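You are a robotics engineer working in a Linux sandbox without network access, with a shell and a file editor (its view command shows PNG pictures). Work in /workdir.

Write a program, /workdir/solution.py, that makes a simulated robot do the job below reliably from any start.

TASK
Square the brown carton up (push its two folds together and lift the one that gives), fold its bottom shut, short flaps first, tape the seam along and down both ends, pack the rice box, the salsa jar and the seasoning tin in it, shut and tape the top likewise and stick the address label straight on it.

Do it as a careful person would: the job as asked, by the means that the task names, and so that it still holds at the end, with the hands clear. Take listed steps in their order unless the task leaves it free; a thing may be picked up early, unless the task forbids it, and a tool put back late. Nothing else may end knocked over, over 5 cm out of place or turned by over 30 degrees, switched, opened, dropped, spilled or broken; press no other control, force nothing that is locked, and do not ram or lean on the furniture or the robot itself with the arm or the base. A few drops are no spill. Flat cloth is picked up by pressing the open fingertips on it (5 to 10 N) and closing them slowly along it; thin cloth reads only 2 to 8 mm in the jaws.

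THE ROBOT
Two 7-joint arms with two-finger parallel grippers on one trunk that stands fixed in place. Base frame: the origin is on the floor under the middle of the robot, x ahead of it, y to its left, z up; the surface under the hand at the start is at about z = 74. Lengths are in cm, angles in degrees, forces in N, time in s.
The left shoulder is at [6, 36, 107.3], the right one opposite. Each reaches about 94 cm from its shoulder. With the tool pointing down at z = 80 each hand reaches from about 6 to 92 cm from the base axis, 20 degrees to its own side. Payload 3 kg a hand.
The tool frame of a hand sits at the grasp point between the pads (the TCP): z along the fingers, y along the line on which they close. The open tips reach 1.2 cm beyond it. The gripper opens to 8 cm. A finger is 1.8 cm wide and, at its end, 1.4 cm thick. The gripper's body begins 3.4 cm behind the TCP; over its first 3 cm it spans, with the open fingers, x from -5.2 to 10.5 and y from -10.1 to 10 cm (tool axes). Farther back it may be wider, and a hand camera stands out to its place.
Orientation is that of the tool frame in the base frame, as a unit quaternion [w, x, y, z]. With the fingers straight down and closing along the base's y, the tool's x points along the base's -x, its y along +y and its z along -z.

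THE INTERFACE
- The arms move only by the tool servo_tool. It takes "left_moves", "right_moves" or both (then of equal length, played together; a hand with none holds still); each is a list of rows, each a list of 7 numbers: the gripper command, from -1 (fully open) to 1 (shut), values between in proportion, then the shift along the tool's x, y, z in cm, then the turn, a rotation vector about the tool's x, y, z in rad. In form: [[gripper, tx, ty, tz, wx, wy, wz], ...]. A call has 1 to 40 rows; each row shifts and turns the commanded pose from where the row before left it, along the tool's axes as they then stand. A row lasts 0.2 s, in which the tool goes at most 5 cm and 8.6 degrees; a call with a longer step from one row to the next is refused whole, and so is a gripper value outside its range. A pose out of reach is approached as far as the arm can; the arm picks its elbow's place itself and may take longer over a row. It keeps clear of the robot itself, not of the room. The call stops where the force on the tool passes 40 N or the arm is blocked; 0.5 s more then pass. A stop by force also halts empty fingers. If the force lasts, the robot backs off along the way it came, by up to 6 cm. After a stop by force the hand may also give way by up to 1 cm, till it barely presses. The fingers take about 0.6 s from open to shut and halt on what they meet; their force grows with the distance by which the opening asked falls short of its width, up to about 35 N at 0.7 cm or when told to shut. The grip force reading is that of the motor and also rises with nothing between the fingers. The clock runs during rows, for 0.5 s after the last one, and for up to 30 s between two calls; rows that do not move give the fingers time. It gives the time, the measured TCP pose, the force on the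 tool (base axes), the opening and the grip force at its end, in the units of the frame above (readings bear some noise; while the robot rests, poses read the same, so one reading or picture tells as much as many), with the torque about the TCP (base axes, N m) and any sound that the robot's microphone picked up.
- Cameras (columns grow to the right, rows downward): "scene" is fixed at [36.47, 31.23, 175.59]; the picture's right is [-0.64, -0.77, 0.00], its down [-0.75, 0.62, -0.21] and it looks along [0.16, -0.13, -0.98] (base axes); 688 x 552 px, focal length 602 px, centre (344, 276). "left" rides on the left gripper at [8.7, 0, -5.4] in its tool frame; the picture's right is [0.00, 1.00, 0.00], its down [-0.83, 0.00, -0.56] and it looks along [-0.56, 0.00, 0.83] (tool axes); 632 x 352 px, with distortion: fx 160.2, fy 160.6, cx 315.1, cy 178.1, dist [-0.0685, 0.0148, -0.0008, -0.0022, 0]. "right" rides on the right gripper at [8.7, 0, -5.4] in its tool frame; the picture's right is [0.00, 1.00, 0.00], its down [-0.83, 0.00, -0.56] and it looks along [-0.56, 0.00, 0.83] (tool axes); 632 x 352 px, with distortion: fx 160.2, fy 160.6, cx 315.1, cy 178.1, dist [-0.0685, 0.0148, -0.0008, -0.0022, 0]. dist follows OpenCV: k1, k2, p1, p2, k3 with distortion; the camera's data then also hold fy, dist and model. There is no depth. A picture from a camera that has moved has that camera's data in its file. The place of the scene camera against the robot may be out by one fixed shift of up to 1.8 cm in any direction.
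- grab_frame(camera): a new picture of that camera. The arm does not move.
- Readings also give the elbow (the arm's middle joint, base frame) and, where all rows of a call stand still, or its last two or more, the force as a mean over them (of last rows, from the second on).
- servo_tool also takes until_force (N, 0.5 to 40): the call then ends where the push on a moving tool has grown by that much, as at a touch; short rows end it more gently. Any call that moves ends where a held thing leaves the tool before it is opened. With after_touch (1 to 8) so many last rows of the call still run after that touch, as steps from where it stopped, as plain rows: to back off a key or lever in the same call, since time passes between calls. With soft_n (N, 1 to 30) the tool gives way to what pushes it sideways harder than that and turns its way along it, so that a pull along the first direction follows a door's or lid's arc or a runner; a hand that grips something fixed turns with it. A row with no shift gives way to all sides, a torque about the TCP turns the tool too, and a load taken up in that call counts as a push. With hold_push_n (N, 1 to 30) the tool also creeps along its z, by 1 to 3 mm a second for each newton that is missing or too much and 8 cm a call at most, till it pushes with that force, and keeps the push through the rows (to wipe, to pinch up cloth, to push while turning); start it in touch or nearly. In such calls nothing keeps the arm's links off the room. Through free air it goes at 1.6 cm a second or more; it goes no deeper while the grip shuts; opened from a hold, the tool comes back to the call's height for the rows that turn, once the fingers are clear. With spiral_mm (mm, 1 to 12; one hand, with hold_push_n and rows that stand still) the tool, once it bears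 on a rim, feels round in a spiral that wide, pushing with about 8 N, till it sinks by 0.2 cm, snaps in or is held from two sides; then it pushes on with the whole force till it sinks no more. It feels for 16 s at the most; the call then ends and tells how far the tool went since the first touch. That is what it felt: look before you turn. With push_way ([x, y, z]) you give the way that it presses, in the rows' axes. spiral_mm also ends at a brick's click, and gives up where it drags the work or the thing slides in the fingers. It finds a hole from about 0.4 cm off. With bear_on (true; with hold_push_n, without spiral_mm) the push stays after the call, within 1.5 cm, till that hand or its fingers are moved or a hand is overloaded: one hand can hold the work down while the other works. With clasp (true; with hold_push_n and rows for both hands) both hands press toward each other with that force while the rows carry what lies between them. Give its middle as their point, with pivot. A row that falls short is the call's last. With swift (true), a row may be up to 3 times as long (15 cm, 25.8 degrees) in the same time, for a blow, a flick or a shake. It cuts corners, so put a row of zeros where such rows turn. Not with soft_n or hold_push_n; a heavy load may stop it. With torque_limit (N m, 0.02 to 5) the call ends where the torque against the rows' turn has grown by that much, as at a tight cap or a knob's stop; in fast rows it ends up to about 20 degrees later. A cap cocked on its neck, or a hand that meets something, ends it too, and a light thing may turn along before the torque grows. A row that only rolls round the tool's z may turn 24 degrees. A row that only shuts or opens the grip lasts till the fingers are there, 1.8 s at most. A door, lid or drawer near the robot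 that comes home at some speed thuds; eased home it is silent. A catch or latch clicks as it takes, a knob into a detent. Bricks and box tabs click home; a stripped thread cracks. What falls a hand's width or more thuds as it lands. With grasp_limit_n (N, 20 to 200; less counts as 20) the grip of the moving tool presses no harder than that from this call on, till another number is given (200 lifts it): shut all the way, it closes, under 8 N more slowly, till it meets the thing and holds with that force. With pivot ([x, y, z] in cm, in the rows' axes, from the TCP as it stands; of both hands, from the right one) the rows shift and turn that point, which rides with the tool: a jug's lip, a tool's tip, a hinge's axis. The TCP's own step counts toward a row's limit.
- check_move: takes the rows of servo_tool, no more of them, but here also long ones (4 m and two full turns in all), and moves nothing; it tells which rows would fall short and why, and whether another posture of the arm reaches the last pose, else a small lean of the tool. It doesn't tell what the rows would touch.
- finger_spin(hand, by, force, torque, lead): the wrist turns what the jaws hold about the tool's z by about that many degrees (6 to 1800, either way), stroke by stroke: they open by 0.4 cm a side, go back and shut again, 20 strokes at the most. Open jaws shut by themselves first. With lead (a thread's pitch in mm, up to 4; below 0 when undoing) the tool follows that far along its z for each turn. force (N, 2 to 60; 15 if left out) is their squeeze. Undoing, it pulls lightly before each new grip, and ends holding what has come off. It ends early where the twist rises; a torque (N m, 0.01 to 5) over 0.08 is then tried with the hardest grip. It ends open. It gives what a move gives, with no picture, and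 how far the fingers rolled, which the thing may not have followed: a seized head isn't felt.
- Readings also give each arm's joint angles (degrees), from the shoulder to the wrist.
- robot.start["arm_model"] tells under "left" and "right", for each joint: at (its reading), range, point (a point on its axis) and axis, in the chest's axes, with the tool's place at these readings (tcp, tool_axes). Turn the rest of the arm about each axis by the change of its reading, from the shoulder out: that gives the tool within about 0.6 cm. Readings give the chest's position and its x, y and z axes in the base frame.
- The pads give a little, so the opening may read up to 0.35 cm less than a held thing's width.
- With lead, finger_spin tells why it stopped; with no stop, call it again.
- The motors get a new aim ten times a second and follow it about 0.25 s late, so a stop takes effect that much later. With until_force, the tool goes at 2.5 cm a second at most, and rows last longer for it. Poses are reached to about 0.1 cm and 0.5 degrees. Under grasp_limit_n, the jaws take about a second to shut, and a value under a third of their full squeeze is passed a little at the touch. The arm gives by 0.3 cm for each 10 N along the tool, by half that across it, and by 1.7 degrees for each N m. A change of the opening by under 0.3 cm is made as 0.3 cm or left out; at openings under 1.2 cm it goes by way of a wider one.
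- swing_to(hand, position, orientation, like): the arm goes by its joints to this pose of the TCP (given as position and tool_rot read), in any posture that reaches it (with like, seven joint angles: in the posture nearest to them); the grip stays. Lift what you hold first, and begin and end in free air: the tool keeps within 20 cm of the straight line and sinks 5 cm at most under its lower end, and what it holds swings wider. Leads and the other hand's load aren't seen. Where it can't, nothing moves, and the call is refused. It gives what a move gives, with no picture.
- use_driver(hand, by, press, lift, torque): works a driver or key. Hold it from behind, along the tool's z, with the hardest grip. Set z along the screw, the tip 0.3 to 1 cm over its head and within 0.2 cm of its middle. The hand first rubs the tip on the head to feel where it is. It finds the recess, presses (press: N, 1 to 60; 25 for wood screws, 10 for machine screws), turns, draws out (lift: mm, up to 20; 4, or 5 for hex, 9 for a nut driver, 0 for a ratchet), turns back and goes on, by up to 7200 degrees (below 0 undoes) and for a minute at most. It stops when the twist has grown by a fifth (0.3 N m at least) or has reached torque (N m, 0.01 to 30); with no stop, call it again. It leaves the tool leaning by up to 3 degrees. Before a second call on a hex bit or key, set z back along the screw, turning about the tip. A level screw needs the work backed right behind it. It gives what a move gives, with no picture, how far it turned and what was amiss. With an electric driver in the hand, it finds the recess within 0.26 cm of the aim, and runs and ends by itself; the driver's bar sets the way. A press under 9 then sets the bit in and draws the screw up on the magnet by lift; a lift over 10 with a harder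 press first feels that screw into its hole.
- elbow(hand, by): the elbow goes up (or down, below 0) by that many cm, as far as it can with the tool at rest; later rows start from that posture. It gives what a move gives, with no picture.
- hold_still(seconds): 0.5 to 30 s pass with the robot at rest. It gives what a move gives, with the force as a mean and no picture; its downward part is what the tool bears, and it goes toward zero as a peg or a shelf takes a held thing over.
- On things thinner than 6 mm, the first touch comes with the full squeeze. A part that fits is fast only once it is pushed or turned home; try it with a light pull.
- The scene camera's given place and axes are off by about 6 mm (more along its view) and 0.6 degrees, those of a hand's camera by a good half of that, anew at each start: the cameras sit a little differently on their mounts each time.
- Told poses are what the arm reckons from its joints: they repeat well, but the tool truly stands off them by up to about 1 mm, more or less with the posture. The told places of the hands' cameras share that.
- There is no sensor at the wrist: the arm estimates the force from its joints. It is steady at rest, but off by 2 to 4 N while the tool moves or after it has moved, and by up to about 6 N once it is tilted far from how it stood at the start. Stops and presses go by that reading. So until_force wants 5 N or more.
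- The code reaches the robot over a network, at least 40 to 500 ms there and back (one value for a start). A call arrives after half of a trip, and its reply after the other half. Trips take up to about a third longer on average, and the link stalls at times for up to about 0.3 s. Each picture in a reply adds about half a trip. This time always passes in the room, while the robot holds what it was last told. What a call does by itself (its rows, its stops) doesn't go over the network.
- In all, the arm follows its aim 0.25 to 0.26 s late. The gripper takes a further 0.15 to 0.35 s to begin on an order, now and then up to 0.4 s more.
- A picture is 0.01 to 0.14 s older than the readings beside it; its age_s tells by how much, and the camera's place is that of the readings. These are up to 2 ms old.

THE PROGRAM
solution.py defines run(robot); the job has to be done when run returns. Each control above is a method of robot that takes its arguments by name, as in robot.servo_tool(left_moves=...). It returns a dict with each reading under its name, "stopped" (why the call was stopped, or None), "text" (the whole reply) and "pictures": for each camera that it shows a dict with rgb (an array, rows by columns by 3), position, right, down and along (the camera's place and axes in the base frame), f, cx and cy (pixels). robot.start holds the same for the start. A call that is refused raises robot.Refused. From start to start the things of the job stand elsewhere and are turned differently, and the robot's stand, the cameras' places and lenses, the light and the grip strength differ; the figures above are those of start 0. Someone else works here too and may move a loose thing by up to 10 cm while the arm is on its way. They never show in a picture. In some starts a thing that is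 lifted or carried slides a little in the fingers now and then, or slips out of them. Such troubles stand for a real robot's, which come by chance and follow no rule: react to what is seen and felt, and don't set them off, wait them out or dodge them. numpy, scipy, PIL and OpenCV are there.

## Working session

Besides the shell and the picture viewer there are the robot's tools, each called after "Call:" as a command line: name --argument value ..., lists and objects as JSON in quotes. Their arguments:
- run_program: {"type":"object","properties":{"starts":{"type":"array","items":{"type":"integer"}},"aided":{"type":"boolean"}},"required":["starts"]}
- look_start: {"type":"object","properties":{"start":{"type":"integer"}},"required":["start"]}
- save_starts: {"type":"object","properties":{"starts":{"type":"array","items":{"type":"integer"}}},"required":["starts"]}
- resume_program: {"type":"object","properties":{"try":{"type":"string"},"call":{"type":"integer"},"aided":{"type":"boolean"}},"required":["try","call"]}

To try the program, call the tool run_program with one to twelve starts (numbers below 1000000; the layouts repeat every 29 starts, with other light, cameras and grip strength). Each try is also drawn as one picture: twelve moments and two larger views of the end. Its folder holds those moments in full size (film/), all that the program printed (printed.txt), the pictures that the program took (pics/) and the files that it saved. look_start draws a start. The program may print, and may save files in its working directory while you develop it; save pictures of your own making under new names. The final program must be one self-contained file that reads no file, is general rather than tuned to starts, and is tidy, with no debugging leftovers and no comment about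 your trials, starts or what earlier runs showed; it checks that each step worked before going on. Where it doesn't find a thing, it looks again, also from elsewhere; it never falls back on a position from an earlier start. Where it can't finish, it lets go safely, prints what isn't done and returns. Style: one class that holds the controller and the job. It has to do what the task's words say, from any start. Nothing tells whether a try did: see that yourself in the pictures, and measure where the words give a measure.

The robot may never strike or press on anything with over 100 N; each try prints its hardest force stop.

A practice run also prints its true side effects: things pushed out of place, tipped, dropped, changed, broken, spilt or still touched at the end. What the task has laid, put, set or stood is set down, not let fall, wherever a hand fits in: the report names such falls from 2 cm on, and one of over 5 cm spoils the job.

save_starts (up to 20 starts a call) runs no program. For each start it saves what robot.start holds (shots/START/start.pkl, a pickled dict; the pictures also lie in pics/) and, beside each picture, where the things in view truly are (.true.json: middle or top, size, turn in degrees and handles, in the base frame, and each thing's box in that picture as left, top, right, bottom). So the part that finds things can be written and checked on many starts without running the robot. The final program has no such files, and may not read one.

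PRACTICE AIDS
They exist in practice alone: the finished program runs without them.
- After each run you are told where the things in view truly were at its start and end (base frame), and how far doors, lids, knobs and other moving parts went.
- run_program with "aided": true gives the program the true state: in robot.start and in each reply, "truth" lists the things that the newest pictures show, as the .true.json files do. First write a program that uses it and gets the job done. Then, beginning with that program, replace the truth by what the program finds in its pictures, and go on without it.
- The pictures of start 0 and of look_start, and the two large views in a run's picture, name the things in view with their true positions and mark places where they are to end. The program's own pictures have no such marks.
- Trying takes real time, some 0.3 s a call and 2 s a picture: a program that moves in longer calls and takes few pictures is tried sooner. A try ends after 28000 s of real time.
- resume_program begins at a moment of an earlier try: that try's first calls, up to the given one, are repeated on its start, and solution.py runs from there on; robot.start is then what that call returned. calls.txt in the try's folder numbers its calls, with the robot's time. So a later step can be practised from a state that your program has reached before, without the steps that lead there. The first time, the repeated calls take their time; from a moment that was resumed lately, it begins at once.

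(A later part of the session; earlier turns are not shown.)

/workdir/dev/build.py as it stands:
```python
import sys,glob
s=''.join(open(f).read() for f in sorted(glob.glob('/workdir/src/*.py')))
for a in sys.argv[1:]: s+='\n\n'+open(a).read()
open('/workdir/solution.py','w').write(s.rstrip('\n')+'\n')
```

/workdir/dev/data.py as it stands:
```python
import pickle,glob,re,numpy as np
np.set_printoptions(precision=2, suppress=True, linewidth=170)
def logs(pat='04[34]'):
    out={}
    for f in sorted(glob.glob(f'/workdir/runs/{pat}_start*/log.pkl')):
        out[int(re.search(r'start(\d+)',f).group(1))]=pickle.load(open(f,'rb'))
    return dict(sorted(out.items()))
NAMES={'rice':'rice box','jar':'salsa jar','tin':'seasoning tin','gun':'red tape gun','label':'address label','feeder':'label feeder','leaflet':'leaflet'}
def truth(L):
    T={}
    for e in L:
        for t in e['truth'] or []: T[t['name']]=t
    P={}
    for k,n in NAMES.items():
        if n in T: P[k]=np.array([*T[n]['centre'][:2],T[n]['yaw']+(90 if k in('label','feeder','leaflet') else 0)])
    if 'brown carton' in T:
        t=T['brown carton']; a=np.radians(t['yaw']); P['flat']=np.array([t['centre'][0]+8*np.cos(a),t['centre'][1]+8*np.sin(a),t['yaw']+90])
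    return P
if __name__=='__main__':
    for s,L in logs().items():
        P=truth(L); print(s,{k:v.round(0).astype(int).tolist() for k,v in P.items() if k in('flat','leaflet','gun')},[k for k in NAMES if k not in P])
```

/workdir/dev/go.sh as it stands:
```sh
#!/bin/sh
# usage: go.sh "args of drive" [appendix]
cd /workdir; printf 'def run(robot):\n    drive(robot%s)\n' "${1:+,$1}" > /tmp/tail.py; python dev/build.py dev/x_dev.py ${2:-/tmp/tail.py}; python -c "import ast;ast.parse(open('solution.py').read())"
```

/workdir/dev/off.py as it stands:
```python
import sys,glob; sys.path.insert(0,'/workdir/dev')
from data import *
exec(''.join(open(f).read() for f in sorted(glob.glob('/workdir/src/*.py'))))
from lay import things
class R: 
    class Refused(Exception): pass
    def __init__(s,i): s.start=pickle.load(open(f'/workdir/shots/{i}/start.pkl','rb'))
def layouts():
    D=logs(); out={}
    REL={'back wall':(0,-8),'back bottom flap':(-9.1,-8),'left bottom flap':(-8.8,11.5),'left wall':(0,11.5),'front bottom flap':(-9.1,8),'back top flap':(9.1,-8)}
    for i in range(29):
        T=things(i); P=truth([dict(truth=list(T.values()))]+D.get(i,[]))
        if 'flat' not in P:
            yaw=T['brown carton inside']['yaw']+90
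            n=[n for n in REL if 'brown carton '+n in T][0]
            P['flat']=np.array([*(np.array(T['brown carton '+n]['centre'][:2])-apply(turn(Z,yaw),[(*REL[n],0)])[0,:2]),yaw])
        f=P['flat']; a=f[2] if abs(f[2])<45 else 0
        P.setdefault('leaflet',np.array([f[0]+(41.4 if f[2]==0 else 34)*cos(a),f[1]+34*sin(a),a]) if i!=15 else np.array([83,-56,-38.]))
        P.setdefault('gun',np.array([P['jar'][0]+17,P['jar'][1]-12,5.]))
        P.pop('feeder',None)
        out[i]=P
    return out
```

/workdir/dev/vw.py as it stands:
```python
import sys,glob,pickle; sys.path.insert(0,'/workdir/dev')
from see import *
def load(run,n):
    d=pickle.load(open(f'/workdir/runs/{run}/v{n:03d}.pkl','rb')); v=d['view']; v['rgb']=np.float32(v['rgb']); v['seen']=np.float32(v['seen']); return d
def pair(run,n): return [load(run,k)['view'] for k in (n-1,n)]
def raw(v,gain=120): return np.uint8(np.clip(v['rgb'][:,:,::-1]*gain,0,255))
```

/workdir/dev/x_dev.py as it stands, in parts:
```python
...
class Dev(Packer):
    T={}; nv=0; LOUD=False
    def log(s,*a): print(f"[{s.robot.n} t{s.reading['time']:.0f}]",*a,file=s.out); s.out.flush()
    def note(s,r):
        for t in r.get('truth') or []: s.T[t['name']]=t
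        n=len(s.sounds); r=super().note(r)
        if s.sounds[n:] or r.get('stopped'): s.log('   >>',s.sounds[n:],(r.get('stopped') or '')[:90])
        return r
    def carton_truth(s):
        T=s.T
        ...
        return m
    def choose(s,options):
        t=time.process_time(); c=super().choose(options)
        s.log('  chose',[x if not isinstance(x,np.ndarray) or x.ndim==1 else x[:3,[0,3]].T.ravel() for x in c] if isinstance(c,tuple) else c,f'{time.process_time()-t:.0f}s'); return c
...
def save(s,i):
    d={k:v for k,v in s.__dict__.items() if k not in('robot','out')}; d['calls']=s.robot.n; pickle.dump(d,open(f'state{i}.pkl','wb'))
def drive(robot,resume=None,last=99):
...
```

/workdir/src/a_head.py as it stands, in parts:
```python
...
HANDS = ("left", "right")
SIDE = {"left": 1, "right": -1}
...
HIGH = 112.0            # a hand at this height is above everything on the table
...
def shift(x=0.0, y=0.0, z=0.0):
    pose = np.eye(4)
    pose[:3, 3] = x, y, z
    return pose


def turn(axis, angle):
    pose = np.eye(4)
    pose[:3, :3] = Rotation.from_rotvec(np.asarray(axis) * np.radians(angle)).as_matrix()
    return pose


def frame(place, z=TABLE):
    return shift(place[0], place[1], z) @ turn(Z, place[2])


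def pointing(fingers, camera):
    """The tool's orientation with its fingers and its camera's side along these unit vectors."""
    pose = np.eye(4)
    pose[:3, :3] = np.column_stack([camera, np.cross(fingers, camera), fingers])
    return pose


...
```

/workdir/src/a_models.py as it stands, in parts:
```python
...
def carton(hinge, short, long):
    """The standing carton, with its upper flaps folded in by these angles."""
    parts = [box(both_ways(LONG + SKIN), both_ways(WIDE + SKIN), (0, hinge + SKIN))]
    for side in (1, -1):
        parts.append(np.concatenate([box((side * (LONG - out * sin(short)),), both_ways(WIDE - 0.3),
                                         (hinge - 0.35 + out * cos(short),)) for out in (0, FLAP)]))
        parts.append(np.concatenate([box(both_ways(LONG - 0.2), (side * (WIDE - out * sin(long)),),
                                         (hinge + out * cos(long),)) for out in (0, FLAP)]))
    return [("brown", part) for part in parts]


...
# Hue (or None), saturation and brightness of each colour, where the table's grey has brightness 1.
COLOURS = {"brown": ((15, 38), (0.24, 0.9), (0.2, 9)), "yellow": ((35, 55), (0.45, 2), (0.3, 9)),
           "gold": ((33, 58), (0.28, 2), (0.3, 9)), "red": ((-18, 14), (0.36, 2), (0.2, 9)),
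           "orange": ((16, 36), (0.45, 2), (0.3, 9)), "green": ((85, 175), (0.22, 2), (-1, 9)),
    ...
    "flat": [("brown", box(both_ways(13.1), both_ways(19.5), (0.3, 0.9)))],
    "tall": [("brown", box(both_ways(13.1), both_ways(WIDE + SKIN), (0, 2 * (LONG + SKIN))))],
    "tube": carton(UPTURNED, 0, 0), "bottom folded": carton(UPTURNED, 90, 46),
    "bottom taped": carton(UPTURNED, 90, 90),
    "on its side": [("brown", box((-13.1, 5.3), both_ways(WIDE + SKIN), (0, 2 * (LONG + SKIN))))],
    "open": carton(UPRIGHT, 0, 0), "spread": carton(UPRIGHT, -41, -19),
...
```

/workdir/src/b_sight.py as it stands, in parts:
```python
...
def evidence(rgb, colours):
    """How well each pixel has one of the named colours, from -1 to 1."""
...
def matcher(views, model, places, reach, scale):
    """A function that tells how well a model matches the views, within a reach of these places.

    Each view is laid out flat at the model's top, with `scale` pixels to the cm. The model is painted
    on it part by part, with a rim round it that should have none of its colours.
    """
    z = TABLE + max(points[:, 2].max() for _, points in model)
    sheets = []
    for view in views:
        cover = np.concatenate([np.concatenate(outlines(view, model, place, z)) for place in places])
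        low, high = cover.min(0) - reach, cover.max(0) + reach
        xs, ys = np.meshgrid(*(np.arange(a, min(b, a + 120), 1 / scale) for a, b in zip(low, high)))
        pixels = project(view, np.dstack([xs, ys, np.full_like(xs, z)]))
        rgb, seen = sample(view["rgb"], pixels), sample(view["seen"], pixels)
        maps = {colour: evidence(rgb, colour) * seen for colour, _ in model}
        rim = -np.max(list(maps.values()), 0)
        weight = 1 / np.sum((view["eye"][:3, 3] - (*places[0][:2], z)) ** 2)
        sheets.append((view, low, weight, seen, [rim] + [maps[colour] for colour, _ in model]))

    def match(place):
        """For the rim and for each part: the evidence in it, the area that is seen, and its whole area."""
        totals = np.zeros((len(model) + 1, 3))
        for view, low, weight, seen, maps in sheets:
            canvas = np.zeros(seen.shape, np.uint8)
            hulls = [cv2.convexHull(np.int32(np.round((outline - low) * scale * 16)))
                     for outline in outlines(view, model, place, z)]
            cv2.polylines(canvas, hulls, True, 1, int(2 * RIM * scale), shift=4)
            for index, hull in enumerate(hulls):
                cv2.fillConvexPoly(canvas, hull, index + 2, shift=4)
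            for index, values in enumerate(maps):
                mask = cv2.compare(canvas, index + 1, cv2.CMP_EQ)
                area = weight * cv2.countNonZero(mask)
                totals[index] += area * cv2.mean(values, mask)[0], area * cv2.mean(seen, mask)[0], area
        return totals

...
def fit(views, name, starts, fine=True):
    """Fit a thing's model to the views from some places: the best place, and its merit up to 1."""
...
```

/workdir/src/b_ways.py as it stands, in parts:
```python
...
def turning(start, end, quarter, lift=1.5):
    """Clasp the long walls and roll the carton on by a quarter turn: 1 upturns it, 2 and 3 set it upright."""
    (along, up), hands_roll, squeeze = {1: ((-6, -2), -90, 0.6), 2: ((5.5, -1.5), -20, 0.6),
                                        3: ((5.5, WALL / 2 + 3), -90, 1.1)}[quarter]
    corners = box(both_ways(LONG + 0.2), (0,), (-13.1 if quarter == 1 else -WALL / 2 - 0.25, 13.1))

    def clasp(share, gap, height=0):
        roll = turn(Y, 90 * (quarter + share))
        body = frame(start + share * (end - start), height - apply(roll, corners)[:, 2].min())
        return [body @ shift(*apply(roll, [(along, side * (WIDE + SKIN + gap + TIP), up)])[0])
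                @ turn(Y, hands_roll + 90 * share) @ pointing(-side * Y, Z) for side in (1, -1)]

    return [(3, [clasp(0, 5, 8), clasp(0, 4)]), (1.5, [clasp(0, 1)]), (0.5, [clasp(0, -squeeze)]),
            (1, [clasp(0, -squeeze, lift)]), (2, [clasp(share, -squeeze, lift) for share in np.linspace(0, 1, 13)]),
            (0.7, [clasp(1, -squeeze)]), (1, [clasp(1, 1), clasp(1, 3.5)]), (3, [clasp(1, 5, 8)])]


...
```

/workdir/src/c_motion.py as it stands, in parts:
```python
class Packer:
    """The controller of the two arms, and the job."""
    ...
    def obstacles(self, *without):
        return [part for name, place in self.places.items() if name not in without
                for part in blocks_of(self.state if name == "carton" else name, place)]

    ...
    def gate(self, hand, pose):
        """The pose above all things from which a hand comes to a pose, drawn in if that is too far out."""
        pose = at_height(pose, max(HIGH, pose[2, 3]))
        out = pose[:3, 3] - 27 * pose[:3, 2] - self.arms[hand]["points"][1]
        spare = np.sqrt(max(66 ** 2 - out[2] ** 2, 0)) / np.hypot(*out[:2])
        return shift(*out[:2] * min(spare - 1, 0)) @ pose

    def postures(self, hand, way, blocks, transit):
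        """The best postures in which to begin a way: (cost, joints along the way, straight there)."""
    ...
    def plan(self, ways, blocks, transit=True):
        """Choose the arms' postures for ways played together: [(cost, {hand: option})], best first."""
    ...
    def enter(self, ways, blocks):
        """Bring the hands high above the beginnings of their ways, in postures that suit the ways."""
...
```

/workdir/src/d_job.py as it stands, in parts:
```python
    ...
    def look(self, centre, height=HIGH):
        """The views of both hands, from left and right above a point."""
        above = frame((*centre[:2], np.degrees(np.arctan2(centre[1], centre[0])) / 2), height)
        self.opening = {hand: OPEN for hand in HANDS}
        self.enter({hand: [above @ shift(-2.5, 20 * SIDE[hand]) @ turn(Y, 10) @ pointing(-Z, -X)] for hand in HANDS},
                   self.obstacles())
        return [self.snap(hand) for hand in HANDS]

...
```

```bash
cd /workdir; python - <<'E'
import re
s=open('src/a_models.py').read()
s=s.replace('''    return [("brown", part) for part in parts]''','''    return [("card", part) for part in parts]''')
s=s.replace('''"tall": [("brown",''','''"tall": [("card",''').replace('''"on its side": [("brown",''','''"on its side": [("card",''')
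s=s.replace('''COLOURS = {"brown": ((15, 38), (0.24, 0.9), (0.2, 9)), "yellow": ((35, 55), (0.45, 2), (0.3, 9)),
''','''COLOURS = {"brown": ((15, 38), (0.24, 0.9), (0.2, 9)), "card": ((15, 46), (0.2, 1.1), (-0.1, 9)),
           "yellow": ((35, 55), (0.45, 2), (0.3, 9)),
''')
open('src/a_models.py','w').write(s)
s=open('src/b_ways.py').read()
s=s.replace('''{1: ((-6, -2), -90, 0.6), 2: ((5.5, -1.5), -20, 0.6),''','''{1: ((-6, -2), -90, 0.5), 2: ((5.5, -1.5), -20, 0.5),''')
s=s.replace('''(1.5, [clasp(0, 1)]), (0.5, [clasp(0, -squeeze)]),''','''(1, [clasp(0, 0.8)]), (0.2, [clasp(0, -squeeze)]),''')
open('src/b_ways.py','w').write(s)
E
cat > /tmp/a.py <<'E'
from vw import *
for n in (24,37,51,64):
  vs=pair('048_start0',n)
  for m in('tall','tube'): print(n,m,fit(vs,m,[np.array([46,16,6.*(n>30)])]))
from off import *
s=Packer(R(3)); d=load('048_start3',7); print(d['places'],d['pose'])
s.places=d['places']
c=s.places['carton'][:2]+(-5,22); c=c*min(1,68/np.linalg.norm(c)); print(c)
above=frame((*c[:2], np.degrees(np.arctan2(c[1], c[0])) / 2), HIGH)
ways={hand: [above @ shift(-2.5, 20 * SIDE[hand]) @ turn(Y, 10) @ pointing(-Z, -X)] for hand in HANDS}
print([p[0] for p in s.plan(ways,s.obstacles())[:4]])
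for h in HANDS: print(h,ways[h][0][:3,3],[(round(o[0],1),o[1][0].round(0)) for o in s.postures(h,np.array(ways[h]),s.obstacles(),False)[:3]])
E
dev/py /tmp/a.py
```

```text
24 tall (array([46.44, 18.36,  0.  ]), np.float64(0.7082777995475403))
24 tube (array([45.84, 16.07, -2.19]), np.float64(0.48282049833405477))
37 tall (array([47.47, 16.11,  7.65]), np.float64(0.6333186893415951))
37 tube (array([46.2, 16.2,  6. ]), np.float64(0.5390328270752915))
51 tall (array([48.36, 15.92,  7.32]), np.float64(0.8540231894819996))
51 tube (array([47.24, 15.76,  9.15]), np.float64(0.5005214187443997))
64 tall (array([47.4 , 16.16,  7.32]), np.float64(0.6384804874239388))
64 tube (array([46.05, 16.2 ,  5.63]), np.float64(0.518673923201242))
{'carton': array([71.56, 16.09,  0.74])} [[ -0.98  -0.11  -0.17  53.7 ]
 [ -0.11   0.99  -0.02 -11.23]
 [  0.17  -0.    -0.99 112.06]
 [  0.     0.     0.     1.  ]]
[59.02 33.78]
[np.float64(31.389954113487683), np.float64(31.86086568742942), np.float64(32.032489280381995), np.float64(32.0333479369463)]
left [ 51.46  52.46 112.  ] [(np.float64(0.0), array([-138.,   13.,  123.,  117.,  -11.,   80.,    4.])), (np.float64(0.0), array([-118.,   27.,  109.,  116.,  -24.,   85.,   15.])), (np.float64(0.0), array([-115.,   32.,  108.,  116.,  -28.,   87.,   18.]))]
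right [ 61.74  13.8  112.  ] []
```

```bash
cd /workdir; python - <<'E'
s=open('src/b_sight.py').read()
s=s.replace('''    sheets = []
''','''    colours, sheets = list(dict(model)), []
''')
s=s.replace('''        maps = {colour: evidence(rgb, colour) * seen for colour, _ in model}
        rim = -np.max(list(maps.values()), 0)
''','''        maps = [evidence(rgb, colour) * seen for colour in colours]
''')
s=s.replace("[rim] + [maps[colour] for colour, _ in model]))","[-np.max(maps, 0), *maps]))")
s=s.replace("For the rim and for each part:","For the rim and for each colour:")
s=s.replace("np.zeros((len(model) + 1, 3))","np.zeros((len(colours) + 1, 3))")
s=s.replace('''            for index, hull in enumerate(hulls):
                cv2.fillConvexPoly(canvas, hull, index + 2, shift=4)''','''            for (colour, _), hull in zip(model, hulls):
                cv2.fillConvexPoly(canvas, hull, colours.index(colour) + 2, shift=4)''')
open('src/b_sight.py','w').write(s)
s=open('src/d_job.py').read()
s=s.replace('''        self.enter({hand: [above @ shift(-2.5, 20 * SIDE[hand]) @ turn(Y, 10) @ pointing(-Z, -X)] for hand in HANDS},
                   self.obstacles())''','''        poses = {hand: above @ shift(-2.5, 20 * SIDE[hand]) @ turn(Y, 10) @ pointing(-Z, -X) for hand in HANDS}
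        self.enter({hand: [self.gate(hand, pose)] for hand, pose in poses.items()}, self.obstacles())''')
open('src/d_job.py','w').write(s)
s=open('dev/x_dev.py').read()
s=s.replace('''    def choose(s,options):''','''    def look(s,*a): s.last_views=super().look(*a); return s.last_views
    def inspect(s,*states):
        super().inspect(*states[:1] if s.LENIENT else states)
        s.log('  merits',*[f"{m}={fit(s.last_views,m,[s.places['carton']])[1]:.2f}" for m in states]); s.last_views=None
    def choose(s,options):''').replace("T={}; nv=0;","T={}; LENIENT=True; nv=0;").replace("if k not in('robot','out')","if k not in('robot','out','last_views')")
open('dev/x_dev.py','w').write(s)
E
sed -i '/^from off/,$d' /tmp/a.py; dev/py /tmp/a.py; dev/go.sh ""
```

```text
24 tall (array([46.44, 18.36,  0.  ]), np.float64(0.7082777995475403))
24 tube (array([45.84, 16.07, -2.19]), np.float64(0.6555569349872346))
37 tall (array([47.47, 16.11,  7.65]), np.float64(0.6333186893415951))
37 tube (array([46.2, 16.2,  6. ]), np.float64(0.7843791600231661))
51 tall (array([48.36, 15.92,  7.32]), np.float64(0.8540231894819996))
51 tube (array([47.24, 15.76,  9.15]), np.float64(0.6688202488171912))
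64 tall (array([47.4 , 16.16,  7.32]), np.float64(0.6384804874239388))
64 tube (array([46.05, 16.2 ,  5.63]), np.float64(0.8032773609117179))
```

Call:
run_program --starts '[0,22,3]' --aided true

```text
start 0: the program ran to its end; ended at 370 s after 168 calls; force stops 0; side effects: parcel rice is still touched; picture: runs/049_start0/film.png
truly, at the start (base frame, cm): rice box middle [39.5, 56.7, 77.6], turned 18.0 degrees; brown carton inside top [42.0, 24.0, 82.3], turned -90.0 degrees; salsa jar middle [36.0, -9.8, 77.5], turned -90.0 degrees; seasoning tin middle [43.1, 47.5, 77.7], turned 86.0 degrees; address label middle [57.0, 53.0, 81.5], turned -90.0 degrees; brown carton back top flap middle [55.6, 8.0, 75.1], turned to 0.0 degrees (shut 90.0, open 0.0); brown carton back wall middle [46.5, 8.0, 75.1], turned to 178.0 degrees (shut 90.0, open 0.0); brown carton back bottom flap middle [37.4, 8.0, 75.1], turned to 0.0 degrees (shut 90.0, open 0.0); red tape gun middle [50.4, -18.1, 76.9], turned 10.0 degrees; label feeder middle [59.6, 53.0, 77.7], turned -90.0 degrees; brown carton front top flap middle [55.6, 24.0, 74.2], turned to 0.0 degrees (shut 90.0, open 0.0); brown carton left top flap middle [55.2, 27.5, 74.8], turned to 0.0 degrees (shut 90.0, open 0.0); brown carton left bottom flap middle [37.7, 27.5, 74.8], turned to 0.0 degrees (shut 90.0, open 0.0); brown carton left wall middle [46.5, 27.5, 74.8], turned to 2.0 degrees (shut 90.0, open 0.0); brown carton front bottom flap middle [37.4, 24.0, 74.2], turned to 0.0 degrees (shut 90.0, open 0.0); leaflet middle [87.9, 16.0, 87.3], turned -90.0 degrees
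truly, at the end (base frame, cm): brown carton middle [46.7, 22.4, 79.2], turned 4.0 degrees; rice box middle [42.7, 61.1, 109.0], turned 20.0 degrees; brown carton inside top [47.3, 14.2, 74.8], turned 4.0 degrees; salsa jar middle [36.0, -9.8, 77.5], turned -90.0 degrees; seasoning tin middle [43.1, 47.5, 77.7], turned 86.0 degrees; address label middle [57.0, 53.0, 81.5], turned -90.0 degrees; label feeder middle [59.6, 53.0, 77.7], turned -90.0 degrees; brown carton front top flap middle [46.6, 23.7, 88.2], turned to -18.9 degrees (shut 90.0, open 0.0)
truly, parts that move: brown carton back top flap turns from 90 (shut) to 0 (open) degrees: 0 at the start, -42.2 to 12.4 on the way, -18.3 at the end; brown carton back wall turns from 90 (shut) to 0 (open) degrees: 178 at the start, 45 to 178 on the way, 92.1 at the end; brown carton back bottom flap turns from 90 (shut) to 0 (open) degrees: 0 at the start, 0 to 90.3 on the way, 90 at the end; brown carton front top flap turns from 90 (shut) to 0 (open) degrees: 0 at the start, -43.5 to 12.1 on the way, -18.9 at the end; brown carton left top flap turns from 90 (shut) to 0 (open) degrees: 0 at the start, -82.6 to 0.2 on the way, -41.2 at the end; brown carton left bottom flap turns from 90 (shut) to 0 (open) degrees: 0 at the start, 0 to 159 on the way, 89.9 at the end; brown carton left wall turns from 90 (shut) to 0 (open) degrees: 2 at the start, 2 to 135 on the way, 87.9 at the end; brown carton front bottom flap turns from 90 (shut) to 0 (open) degrees: 0 at the start, 0 to 90.3 on the way, 90.2 at the end
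FAILED 8 pack the rice RuntimeError('it found no way there; nothing moved')

start 22: the program ran to its end; ended at 121 s after 44 calls; force stops 1, the hardest at 40 N; side effects: parcel back bottom is still touched; parcel front bottom is still touched; picture: runs/049_start22/film.png
truly, at the start (base frame, cm): rice box middle [45.4, 45.2, 77.6], turned 130.0 degrees; brown carton inside top [52.0, 19.0, 82.3], turned -90.0 degrees; salsa jar middle [46.0, -14.8, 77.5], turned -90.0 degrees; seasoning tin middle [64.6, 37.7, 77.7], turned -99.0 degrees; address label middle [67.0, 48.0, 81.5], turned -90.0 degrees; brown carton back wall middle [56.5, 3.0, 75.1], turned to 178.0 degrees (shut 90.0, open 0.0); brown carton back bottom flap middle [47.4, 3.0, 75.1], turned to 0.0 degrees (shut 90.0, open 0.0); brown carton back top flap middle [65.6, 3.0, 75.1], turned to 0.0 degrees (shut 90.0, open 0.0); brown carton left bottom flap middle [47.7, 22.5, 74.8], turned to 0.0 degrees (shut 90.0, open 0.0); red tape gun middle [60.4, -23.1, 76.9], turned 10.0 degrees; brown carton front bottom flap middle [47.4, 19.0, 74.2], turned to 0.0 degrees (shut 90.0, open 0.0); brown carton left wall middle [56.5, 22.5, 74.8], turned to 2.0 degrees (shut 90.0, open 0.0); brown carton front top flap middle [65.6, 19.0, 74.2], turned to 0.0 degrees (shut 90.0, open 0.0); brown carton left top flap middle [65.2, 22.5, 74.8], turned to 0.0 degrees (shut 90.0, open 0.0)
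truly, at the end (base frame, cm): brown carton middle [50.0, 22.0, 87.1], turned -180.0 degrees; rice box middle [45.4, 45.2, 77.6], turned 130.0 degrees; brown carton inside top [50.1, 13.8, 91.6], turned -180.0 degrees; salsa jar middle [46.0, -14.8, 77.5], turned -90.0 degrees; seasoning tin middle [64.6, 37.7, 77.7], turned -99.0 degrees; address label middle [67.0, 48.0, 81.5], turned -90.0 degrees; brown carton back bottom flap middle [50.1, 9.6, 92.8], turned to 82.2 degrees (shut 90.0, open 0.0); brown carton front bottom flap middle [50.0, 17.9, 92.5], turned to 86.2 degrees (shut 90.0, open 0.0); brown carton back wall middle [50.1, 5.6, 87.1], turned to 90.2 degrees (shut 90.0, open 0.0); brown carton right bottom flap middle [42.4, 13.7, 91.9], turned to 89.5 degrees (shut 90.0, open 0.0); brown carton left bottom flap middle [57.7, 13.8, 91.9], turned to 89.5 degrees (shut 90.0, open 0.0); brown carton right wall middle [38.4, 13.7, 87.1], turned to 89.8 degrees (shut 90.0, open 0.0); brown carton left wall middle [61.7, 13.8, 87.1], turned to 89.8 degrees (shut 90.0, open 0.0); brown carton front top flap middle [50.0, 21.8, 78.0], turned to 1.7 degrees (shut 90.0, open 0.0); brown carton back top flap middle [50.1, 5.6, 78.0], turned to -0.1 degrees (shut 90.0, open 0.0); brown carton left top flap middle [61.7, 13.8, 78.4], turned to 0.0 degrees (shut 90.0, open 0.0)
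truly, parts that move: brown carton back wall turns from 90 (shut) to 0 (open) degrees: 178 at the start, 45 to 178 on the way, 90.2 at the end; brown carton back bottom flap turns from 90 (shut) to 0 (open) degrees: 0 at the start, 0 to 82.3 on the way, 82.2 at the end; brown carton back top flap turns from 90 (shut) to 0 (open) degrees: 0 at the start, -0.1 to 2.4 on the way, -0.1 at the end; brown carton left bottom flap turns from 90 (shut) to 0 (open) degrees: 0 at the start, 0 to 161.6 on the way, 89.5 at the end; brown carton front bottom flap turns from 90 (shut) to 0 (open) degrees: 0 at the start, 0 to 86.2 on the way, 86.2 at the end; brown carton left wall turns from 90 (shut) to 0 (open) degrees: 2 at the start, 2 to 135 on the way, 89.8 at the end; brown carton front top flap turns from 90 (shut) to 0 (open) degrees: 0 at the start, 0 to 1.7 on the way, 1.7 at the end; brown carton left top flap turns from 90 (shut) to 0 (open) degrees: 0 at the start, 0 to 0 on the way, 0 at the end
FAILED 3 fold its bottom RuntimeError('stopped in row 12 (left hand): the force on the tool passed its limit at 40 N (the readings are from after the stop); the commanded pose is now the measured one')

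start 3: the program ran to its end; ended at 134 s after 48 calls; force stops 0; side effects: parcel back bottom is still touched; parcel front bottom is still touched; picture: runs/049_start3/film.png
truly, at the start (base frame, cm): brown carton middle [71.5, 24.0, 74.2], turned -90.0 degrees; rice box middle [68.6, 59.7, 77.6], turned 41.0 degrees; brown carton inside top [67.0, 24.0, 82.3], turned -90.0 degrees; salsa jar middle [61.0, -9.8, 77.5], turned -90.0 degrees; seasoning tin middle [59.7, 42.1, 77.7], turned -154.0 degrees; address label middle [82.0, 53.0, 81.5], turned -90.0 degrees; tortilla warmer middle [13.5, 73.5, 77.0], turned 0.0 degrees; brown carton back bottom flap middle [62.4, 8.0, 75.1], turned to 0.0 degrees (shut 90.0, open 0.0); brown carton right bottom flap middle [62.8, 4.5, 74.5], turned to -0.0 degrees (shut 90.0, open 0.0); brown carton back wall middle [71.5, 8.0, 75.1], turned to 178.0 degrees (shut 90.0, open 0.0); handle holder middle [16.5, 91.0, 74.9], turned 0.0 degrees; brown carton back top flap middle [80.6, 8.0, 75.1], turned to 0.0 degrees (shut 90.0, open 0.0); brown carton front bottom flap middle [62.4, 24.0, 74.2], turned to 0.0 degrees (shut 90.0, open 0.0); warming stone middle [5.0, 93.5, 74.9], turned 90.0 degrees; red tape gun middle [75.4, -18.1, 76.9], turned 10.0 degrees; brown carton left bottom flap middle [62.8, 27.5, 74.8], turned to 0.0 degrees (shut 90.0, open 0.0)
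truly, at the end (base frame, cm): brown carton middle [61.1, 19.7, 87.1], turned 173.0 degrees; rice box middle [68.6, 59.7, 77.6], turned 41.0 degrees; brown carton inside top [60.1, 11.6, 91.6], turned 173.0 degrees; seasoning tin middle [59.7, 42.1, 77.7], turned -154.0 degrees; address label middle [82.0, 53.0, 81.5], turned -90.0 degrees; brown carton back bottom flap middle [59.6, 7.3, 93.3], turned to 74.5 degrees (shut 90.0, open 0.0); brown carton front bottom flap middle [60.6, 15.7, 92.3], turned to 88.3 degrees (shut 90.0, open 0.0); brown carton back wall middle [59.1, 3.4, 87.1], turned to 90.2 degrees (shut 90.0, open 0.0); brown carton right bottom flap middle [52.6, 12.5, 91.8], turned to 89.6 degrees (shut 90.0, open 0.0); brown carton left bottom flap middle [67.7, 10.7, 91.8], turned to 89.6 degrees (shut 90.0, open 0.0); brown carton right wall middle [48.5, 12.9, 87.1], turned to 89.8 degrees (shut 90.0, open 0.0); brown carton left wall middle [71.7, 10.2, 87.1], turned to 89.8 degrees (shut 90.0, open 0.0); brown carton front top flap middle [61.1, 19.5, 78.0], turned to 2.2 degrees (shut 90.0, open 0.0); brown carton back top flap middle [59.1, 3.4, 78.0], turned to -0.5 degrees (shut 90.0, open 0.0); brown carton right top flap middle [48.5, 13.0, 78.4], turned to 0.0 degrees (shut 90.0, open 0.0); brown carton left top flap middle [71.7, 10.2, 78.4], turned to 0.0 degrees (shut 90.0, open 0.0)
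truly, parts that move: brown carton back bottom flap turns from 90 (shut) to 0 (open) degrees: 0 at the start, 0 to 74.5 on the way, 74.5 at the end; brown carton right bottom flap turns from 90 (shut) to 0 (open) degrees: -0 at the start, -0 to 158.6 on the way, 89.6 at the end; brown carton back wall turns from 90 (shut) to 0 (open) degrees: 178 at the start, 45 to 178 on the way, 90.2 at the end; brown carton back top flap turns from 90 (shut) to 0 (open) degrees: 0 at the start, -0.5 to 3.6 on the way, -0.5 at the end; brown carton front bottom flap turns from 90 (shut) to 0 (open) degrees: 0 at the start, 0 to 88.3 on the way, 88.3 at the end; brown carton left bottom flap turns from 90 (shut) to 0 (open) degrees: 0 at the start, 0 to 159.2 on the way, 89.6 at the end; brown carton left wall turns from 90 (shut) to 0 (open) degrees: 2 at the start, 2 to 135 on the way, 89.8 at the end; brown carton left top flap turns from 90 (shut) to 0 (open) degrees: 0 at the start, 0 to 0 on the way, 0 at the end
FAILED 3 fold its bottom RuntimeError('the right hand fell short')
```

```bash
cd /workdir; sed -n '/STEP 3/,/Traceback/p' runs/049_start0/log.txt | cut -c1-190 | sed 's/  */ /g'; for s in 22 3; do echo == $s; sed -n '/STEP 3/,/Traceback/p' runs/049_start$s/log.txt | cut -c1-190| sed 's/  */ /g'; done
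```

```text
[37 t106] STEP 3 fold its bottom
[38 t113] swing right [-23. 42. 105. 118. -43. 69. 12.] off 2.0
[40 t118] mv l [ 64.1 16.9 101.7] F[-1.1 1.1 0. ] w8.0 r [ 27.7 15. 100. ] F[-0.9 -0.2 0.9] w8.0
[41 t121] mv l [59.3 16.4 93.4] F[-3.2 -0.6 6.7] w8.0 r [33.2 15.6 93.3] F[3.4 1.7 7.9] w8.0
[42 t123] mv l [60.4 16.5 89.8] F[-5.5 -2.2 1.2] w8.0 r [32. 15.4 89.6] F[4.4 1.1 1.1] w8.0
[43 t126] mv l [ 62.8 16.8 104.4] F[-1.7 -2. -2.2] w8.0 r [ 29.1 15.1 103. ] F[ 0.4 0.4 -0.1] w8.0
[44 t129] mv l [ 45.1 26.7 100.1] F[ 0. -0.1 -0.5] w8.0 r [ 47.3 5.1 100. ] F[0.8 0.4 1. ] w8.0
[45 t132] mv l [45.8 20.6 93.8] F[ 1.3 -5.9 11. ] w7.98 r [46.7 11.3 93.8] F[ 1.6 6.1 10.2] w8.0
[46 t135] mv l [ 44.5 33.2 105.1] F[-1.1 -1.6 -0.3] w8.0 r [ 47.9 -1.3 105. ] F[ 0.3 2.4 -0.5] w8.0
[50 t139] see bottom folded [46. 16.1 5.6] 0.89 moved [-0.2 0.1 0. ] [45.7, 24.2, 87.1] yaw -174.0 tilt 90 baB45 baW92 frB46 frT1 leB89 leW88 riB89 riW88
[50 t139] merits bottom folded=0.89 tube=0.38
[50 t139] STEP 4 tape its bottom
[50 t139] chose ['right', array([-1. , 0. , 0. , -4. , -1.7, 2.6]), 2.2] 0s
[53 t147] mv r [ 46.6 -20.2 86.9] F[ 0.1 -1.2 1. ] w4.6
[54 t147] see gun [ 50.3 -18. 9.8] 0.58 moved [ 0. -0.2 -0.6] err [-0.11, 0.13] -0.2
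[56 t149] mv r [ 46.6 -20.3 82. ] F[-0.5 -0.6 0.2] w4.6
[57 t149] see gun [ 49.6 -18. 10.1] 0.61 moved [-0.7 0. 0.3] err [-0.85, 0.13] 0.1
[59 t153] mv r [ 45.9 -20.4 76.5] F[-0.8 -0.7 0.8] w4.6
[60 t155] mv r [ 46. -20.4 76.6] F[-0.3 -1.3 0.7] w2.19
[61 t156] mv r [ 45.9 -20.3 78.5] F[-0.2 -0.4 -3.2] w2.19
[64 t162] swing left [-15. -78. 56. 161. 49. 49. 8.] off 1.0
[65 t166] swing right [-12. 43. 64. 88. 69. 42. 66.] off 2.0
[67 t170] mv l [ 37.4 15.3 100.7] F[0.9 1.9 1.6] w8.0 r [ 64.4 18. 120.4] F[-1.4 -0.5 -3.2] w2.19
[68 t172] mv l [37.5 15.3 95. ] F[-0.4 0.9 11.4] w7.96 r [ 64.3 18. 120.4] F[-0.7 -0.9 -2.6] w2.19
[69 t174] mv l [37.5 15.4 93.8] F[-0.6 1.5 18. ] w7.88 r [ 64.3 18. 120.4] F[-0.7 -1. -2.7] w2.19
[70 t176] mv l [37.5 15.4 93.8] F[-0.5 1.6 18. ] w7.88 r [ 63.8 17.9 105.4] F[ 0.8 -0.2 -2.8] w2.19
[71 t178] mv l [37.5 15.4 93.8] F[-1.1 1.5 18.3] w7.88 r [ 61.9 17.6 105.5] F[ 3. 0.5 -2.8] w2.19
[72 t180] >> ['heard: rip'] 
[72 t180] mv l [37.5 15.4 93.8] F[-1.3 1.8 18.5] w7.88 r [ 61.8 17.6 110.2] F[ 4.4 -0.6 -2.4] w2.2
[73 t182] mv l [37.5 15.4 93.8] F[-1. 1.7 18.1] w7.9 r [ 60.2 17.4 111.6] F[ 6.1 -0.8 0.5] w2.32
[74 t186] >> ['heard: rip, rip'] 
[74 t186] mv l [37.4 15.3 93.8] F[-0.8 1.9 18.3] w7.92 r [ 46.5 16.3 112.1] F[ 2. -0.9 16.1] w3.4
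[75 t189] mv l [ 41.3 33.8 102.4] F[-0.5 -1.3 -2.4] w8.0 r [ 46.5 16.3 112.1] F[ 1. 0.1 17. ] w3.4
[76 t195] >> ['heard: rip, rip, rip'] 
[76 t195] mv l [ 41.3 33.8 102.4] F[-0.2 -0.1 -1.4] w8.0 r [ 25.6 14.2 105.7] F[ 0.4 -0.8 3.7] w2.24
[77 t198] >> ['heard: rip, rip'] 
[77 t198] mv l [53. 16.8 94.9] F[-1.1 -2.6 0.9] w8.0 r [ 25.6 14.1 105.7] F[-0.9 0.5 2.9] w2.24
[78 t200] >> ['heard: rip'] 
[78 t200] mv l [53. 16.8 93.6] F[-5.4 0.8 16.5] w8.0 r [ 25.6 14.1 105.7] F[-0.1 0.3 2.3] w2.24
[79 t202] >> ['heard: rip'] 
[79 t202] mv l [53. 16.8 93.6] F[-5.2 0.6 16.5] w8.0 r [ 21.1 13.7 105.7] F[ 0.4 -0.7 3.8] w2.24
[80 t205] mv l [53. 16.7 93.6] F[-4.9 0.3 16.2] w8.0 r [ 19.9 13.7 103.7] F[-1.1 -0.3 7.3] w2.47
[81 t208] >> ['heard: rip'] 
[81 t208] mv l [53. 16.7 93.6] F[-4.3 0.5 16. ] w8.0 r [19.9 13.7 98. ] F[ 0.8 -0.3 9.7] w3.25
[82 t212] >> ['heard: rip'] 
[82 t212] mv l [53. 16.7 93.6] F[-4.4 0.5 16.3] w8.0 r [ 17.6 13.3 110.9] F[-0.8 -0.1 -3.7] w2.26
[83 t214] mv l [ 52. 26.8 107.4] F[-0.7 -1.9 -1.3] w8.0 r [ 17.6 13.3 110.9] F[-1.2 -0.4 -3.2] w2.26
[85 t221] >> ['heard: snap'] 
[85 t221] swing right [-76. 61. 121. 130. -49. 92. 53.] off 2.0
[88 t226] mv r [ 45.9 -20.3 79.1] F[-0.1 -0.9 -4.8] w2.19
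[89 t228] >> [] stopped in row 10 (right hand): the force on the tool changed by as much as was asked; the
[89 t228] mv r [ 45.9 -20.3 76.6] F[-0.6 -1.5 -1.9] w2.19
[91 t231] mv r [ 46. -20.3 76.8] F[-0.8 -0.5 0.2] w4.6
[97 t237] see bottom taped [46. 16.2 4.7] 0.88 moved [ 0. 0.1 -1. ] [45.7, 24.2, 87.1] yaw -174.0 tilt 90 baB90 baT1 baW92 frB90 frT1 leB90 leW88 riB90 riW88
[97 t237] see gun [ 51.1 -17.3 9.9] 0.42 moved [ 1.6 0.7 -0.1] err [-0.17, 0.32] -0.1
[97 t237] merits bottom taped=0.88 bottom folded=0.85
[97 t237] STEP 5 turn it on its side
[97 t237] chose [48. 14. 6.] 2s
[98 t244] swing right [-72. 42. 108. 144. 89. 38. 18.] off 2.0
[100 t250] mv l [39.5 29.3 88.6] F[ 0. -0.1 0.7] w8.0 r [41.6 2.3 88.6] F[-0.2 -0.3 1.1] w8.0
[101 t252] mv l [39.7 26.2 88.6] F[ 0.3 0.4 -1.3] w8.0 r [41.3 5.5 88.6] F[-0.4 -0.9 0.3] w8.0
[102 t254] mv l [39.8 25.4 88.6] F[-1.2 13.6 1.6] w8.0 r [41.4 6.3 88.6] F[ -0.8 -14.5 4.5] w8.0
[103 t256] mv l [39.8 25.3 90. ] F[-1.8 10.8 -2.6] w8.0 r [41.4 6.3 90. ] F[ 0.6 -12.9 0.7] w8.0
[104 t262] mv l [48.6 23.7 92.7] F[-1.4 9.6 0.4] w8.0 r [50.6 4.7 92.8] F[ 0. -11.8 0.5] w8.0
[105 t263] mv l [48.7 23.7 91.5] F[-1.1 9.1 8.4] w7.92 r [50.7 4.7 91.6] F[ 0.4 -16. 9.7] w8.0
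[106 t265] mv l [48.2 27.2 91.4] F[-0.2 -0.7 0.3] w8.0 r [50.9 1.3 91.3] F[ 0.1 -1. 0.8] w8.0
[107 t267] mv l [48. 28.7 99.4] F[-0.5 -1.5 -1. ] w8.0 r [51. -0.2 99.4] F[-0.6 -1.8 0.5] w8.0
[111 t273] see on its side [48.1 14.1 5.1] 0.85 moved [ 0.1 0.1 -0.9] [47.2, 22.2, 85.9] yaw -84.0 tilt 92 baB90 baW92 frB90 frT1 leB90 leW88 riB90 riW88
[111 t273] merits on its side=0.85 bottom taped=0.65
[111 t273] STEP 6 turn it upright
[111 t273] chose [48. 14. 6.] 2s
[112 t281] swing right [-84. 34. 114. 147. 90. 49. -50.] off 3.0
[114 t287] mv l [38.9 26.9 91.3] F[-0.3 0. 0.7] w8.0 r [41.3 -0.2 91.3] F[-0.3 -1.3 2. ] w8.0
[115 t289] mv l [39.3 23.8 91.3] F[-0.3 1.5 0.3] w8.0 r [41. 3. 91.4] F[ 0.5 -0.5 1.4] w8.0
[116 t292] mv l [39.4 22.6 91.3] F[-4. 17.2 1.4] w7.96 r [41.1 4.4 91.5] F[ 1.8 -16.8 7.7] w8.0
[117 t293] mv l [39.5 22.5 92.6] F[-2.9 15.1 -8.4] w8.0 r [41. 4.4 92.9] F[ 0.4 -15.5 5.3] w8.0
[118 t299] mv l [52.5 23.6 88.7] F[-5.5 10.6 -0.2] w8.0 r [54.7 5.5 88.8] F[ 3.3 -12.2 0.2] w8.0
[119 t301] mv l [52.6 23.7 87.3] F[-4.9 11.2 0.4] w8.0 r [54.7 5.5 87.3] F[ 4.3 -13.3 3. ] w8.0
[120 t303] mv l [52.2 27.6 87.3] F[ 0.3 -1.5 0.3] w8.0 r [54.8 1.6 87.4] F[ 0.8 -0.3 1.5] w8.0
[121 t305] mv l [52. 29.1 95.3] F[-0.7 -0.2 -0.6] w8.0 r [55. 0.1 95.4] F[ 0.3 -0.9 1.1] w8.0
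[125 t310] see open [48. 14.3 4.3] 0.87 moved [-0. 0.3 -1.7] [47.1, 22.3, 79.2] yaw 4.0 tilt 90 baB90 baT1 baW92 frB90 frT1 leB90 leW88 riB90 riW88
[125 t310] merits open=0.87 on its side=0.51
[125 t310] STEP 7 spread its top flaps
[126 t315] swing left [-57. 22. 83. 107. -14. 65. -56.] off 1.0
[128 t320] mv l [62.1 15.6 91.5] F[-0.5 -1.4 -1.1] w8.0 r [33.8 13. 91.4] F[0.7 0.2 0. ] w8.0
[129 t324] mv l [69.2 16.1 87.8] F[1.9 0.4 5.1] w7.94 r [26.1 12.5 86.2] F[-1.4 -0.8 3.4] w8.0
[130 t326] mv l [65.3 15.8 98.8] F[-0.1 -0.1 -0.9] w8.0 r [30. 12.8 97.3] F[ 0. -0.9 -0.7] w8.0
[131 t330] mv l [47.5 20.1 91.2] F[-0.2 -0.5 0.8] w8.0 r [48.4 8.5 91.2] F[ 1.5 -0.2 -1.3] w8.0
[132 t332] mv l [47. 25.9 90.2] F[ 0.4 -5.1 3.3] w8.0 r [48.8 2.7 90.2] F[-0.1 5.6 3.2] w8.0
[133 t334] mv l [47.1 23.8 99.2] F[-0.7 -0.4 -1.4] w8.0 r [48.7 4.9 99.2] F[0. 0.9 0. ] w8.0
[137 t340] see spread [47.5 14.4 4.4] 0.86 moved [-0.5 0.1 0.1] [46.7, 22.4, 79.2] yaw 4.0 tilt 90 baB90 baT-18 baW92 frB90 frT-19 leB90 leT-41 leW88 riB90 riT-40 riW88
[137 t340] merits spread=0.86 open=0.54
[137 t340] STEP 8 pack the rice
[137 t340] chose ['left', array([-1. , 0. , 0. , 1.2, 0. , 6.6]), np.float64(4.0)] 0s
[140 t348] mv l [40.8 57.4 88.5] F[-1.2 -1.1 -1. ] w6.4
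[141 t348] see rice [39.5 56.6 18.5] 0.95 moved [-0.2 -0.3 -0.8] err [-0.04, -0.05] 0.5
[143 t350] mv l [40.5 57. 83.4] F[-1.2 -0.2 0.1] w6.4
[144 t350] see rice [38.7 59.4 25.6] 0.49 moved [-0.8 2.8 7.1] err [-3.99, -1.7] 5.6
[146 t352] see rice [41.6 60.8 21.5] 0.74 moved [ 2.9 1.4 -4.1] err [-1.1, -0.33] 1.5
[146 t352] chose ['left', array([-1. , 0. , 0. , 1.2, 0. , 6.6]), np.float64(4.0)] 0s
[150 t358] mv l [42.7 61.2 88.4] F[ 0.1 -0.9 0. ] w6.4
[151 t358] see rice [42.8 61.2 20.1] 0.95 moved [ 1.2 0.4 -1.4] err [0.12, 0.06] 0.1
[153 t360] mv l [43.9 61.6 83.3] F[-0.3 -0.5 0.7] w6.4
[154 t360] see rice [42.9 61.2 20.5] 0.91 moved [0.1 0. 0.4] err [0.19, 0.08] 0.5
[156 t363] mv l [44. 61.6 80.6] F[-1.6 0.1 0.8] w6.4
[157 t365] mv l [44. 61.6 80.6] F[-1.8 0. 0.7] w3.99
[158 t366] mv l [43.9 61.6 82.6] F[-0.6 -0.9 -3.8] w3.99
[168 t369] Traceback (most recent call last):
== 22
[37 t100] STEP 3 fold its bottom
[39 t108] mv l [ 67.3 12.9 101.7] F[ 0. -0.1 -0.4] w8.0 r [ 31.1 14.1 100. ] F[ 0.8 -0.3 1.2] w8.0
[40 t111] mv l [62.5 12.8 93.3] F[-3.8 -0.3 6.1] w8.0 r [36.6 14.2 93.2] F[ 3.7 -0.7 7. ] w8.0
[41 t112] mv l [63.6 12.8 89.8] F[-5.1 -0.5 2.5] w8.0 r [35.5 14.2 89.5] F[5.7 0.2 3.4] w8.0
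[42 t115] mv l [ 66. 12.9 104.3] F[-1.2 -1.1 -0.3] w8.0 r [ 32.6 14.1 102.9] F[ 1. -1.8 0.8] w8.0
[43 t118] mv l [ 49.4 24.5 100.1] F[-0.7 -0.4 0.2] w8.0 r [49.7 2.7 99.9] F[ 0. -1. 0.8] w8.0
[44 t121] >> [] stopped in row 12 (left hand): the force on the tool passed its limit at 40 N (the reading
[44 t121] mv l [49.5 18.3 94. ] F[-1.4 1.5 6.8] w7.97 r [49.8 8.9 94.2] F[-0.7 -0.7 6.7] w7.97
[44 t121] Traceback (most recent call last):
== 3
[40 t109] STEP 3 fold its bottom
[41 t116] swing left [-46. 32. 78. 102. -34. 55. -66.] off 1.0
[43 t121] mv l [ 77.4 9.8 101.7] F[ 0.3 -1.1 -0.9] w8.0 r [ 41.6 13.7 100.3] F[ 0. 1.1 -0.6] w8.0
[44 t124] mv l [72.6 10.2 93.4] F[-2.8 0.8 5.1] w8.0 r [47.1 12.9 93.5] F[4.9 1.7 6.9] w8.0
[45 t126] mv l [73.8 10.1 89.8] F[-2.1 -0.2 1.6] w8.0 r [45.8 13.1 89.9] F[ 4.9 -0.6 4.5] w8.0
[46 t128] mv l [ 76.1 9.9 104.3] F[ 0. -0.8 -1.3] w8.0 r [ 43.1 13.6 103.3] F[ 0.9 0.3 -0.8] w8.0
[47 t131] mv l [ 60.7 23.1 100.1] F[ 0.4 -1.2 -1.2] w8.0 r [ 58.5 -0.2 100.1] F[ 0.2 1.2 -0.6] w8.0
[48 t134] mv l [60.1 16.9 93.9] F[-0.7 -5. 12.1] w8.0 r [59.3 6. 94.4] F[ 2.7 4.2 18. ] w8.0
[48 t134] Traceback (most recent call last):
```

```bash
cd /workdir; ls runs/049_start22 runs/049_start22/film; tail -3 runs/049_start22/calls.txt | cut -c1-400; tail -14 runs/049_start0/calls.txt | cut -c1-200
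```

```text
runs/049_start22:
calls.txt
film
film.png
log.txt
pics
printed.txt
solution.py
state0.pkl
state1.pkl
state2.pkl
state3.pkl
v003.pkl
v004.pkl
v006.pkl
v007.pkl
v009.pkl
v010.pkl
v023.pkl
v024.pkl
v036.pkl
v037.pkl

runs/049_start22/film:
00_0s.png
01_21s.png
02_26s.png
03_45s.png
04_60s.png
05_65s.png
06_76s.png
07_82s.png
08_95s.png
09_106s.png
10_112s.png
11_121s.png
42 115.2 s servo_tool
43 118.4 s servo_tool
44 121.3 s servo_tool
147 352.8 s servo_tool
148 354.2 s servo_tool
149 355.3 s servo_tool
150 357.7 s servo_tool
151 357.8 s grab_frame
152 358.9 s servo_tool
153 360.1 s servo_tool
154 360.3 s grab_frame
155 361.2 s servo_tool
156 363.0 s servo_tool
157 365.2 s servo_tool
158 366.4 s servo_tool
159 367.5 s servo_tool
160 369.4 s servo_tool
```

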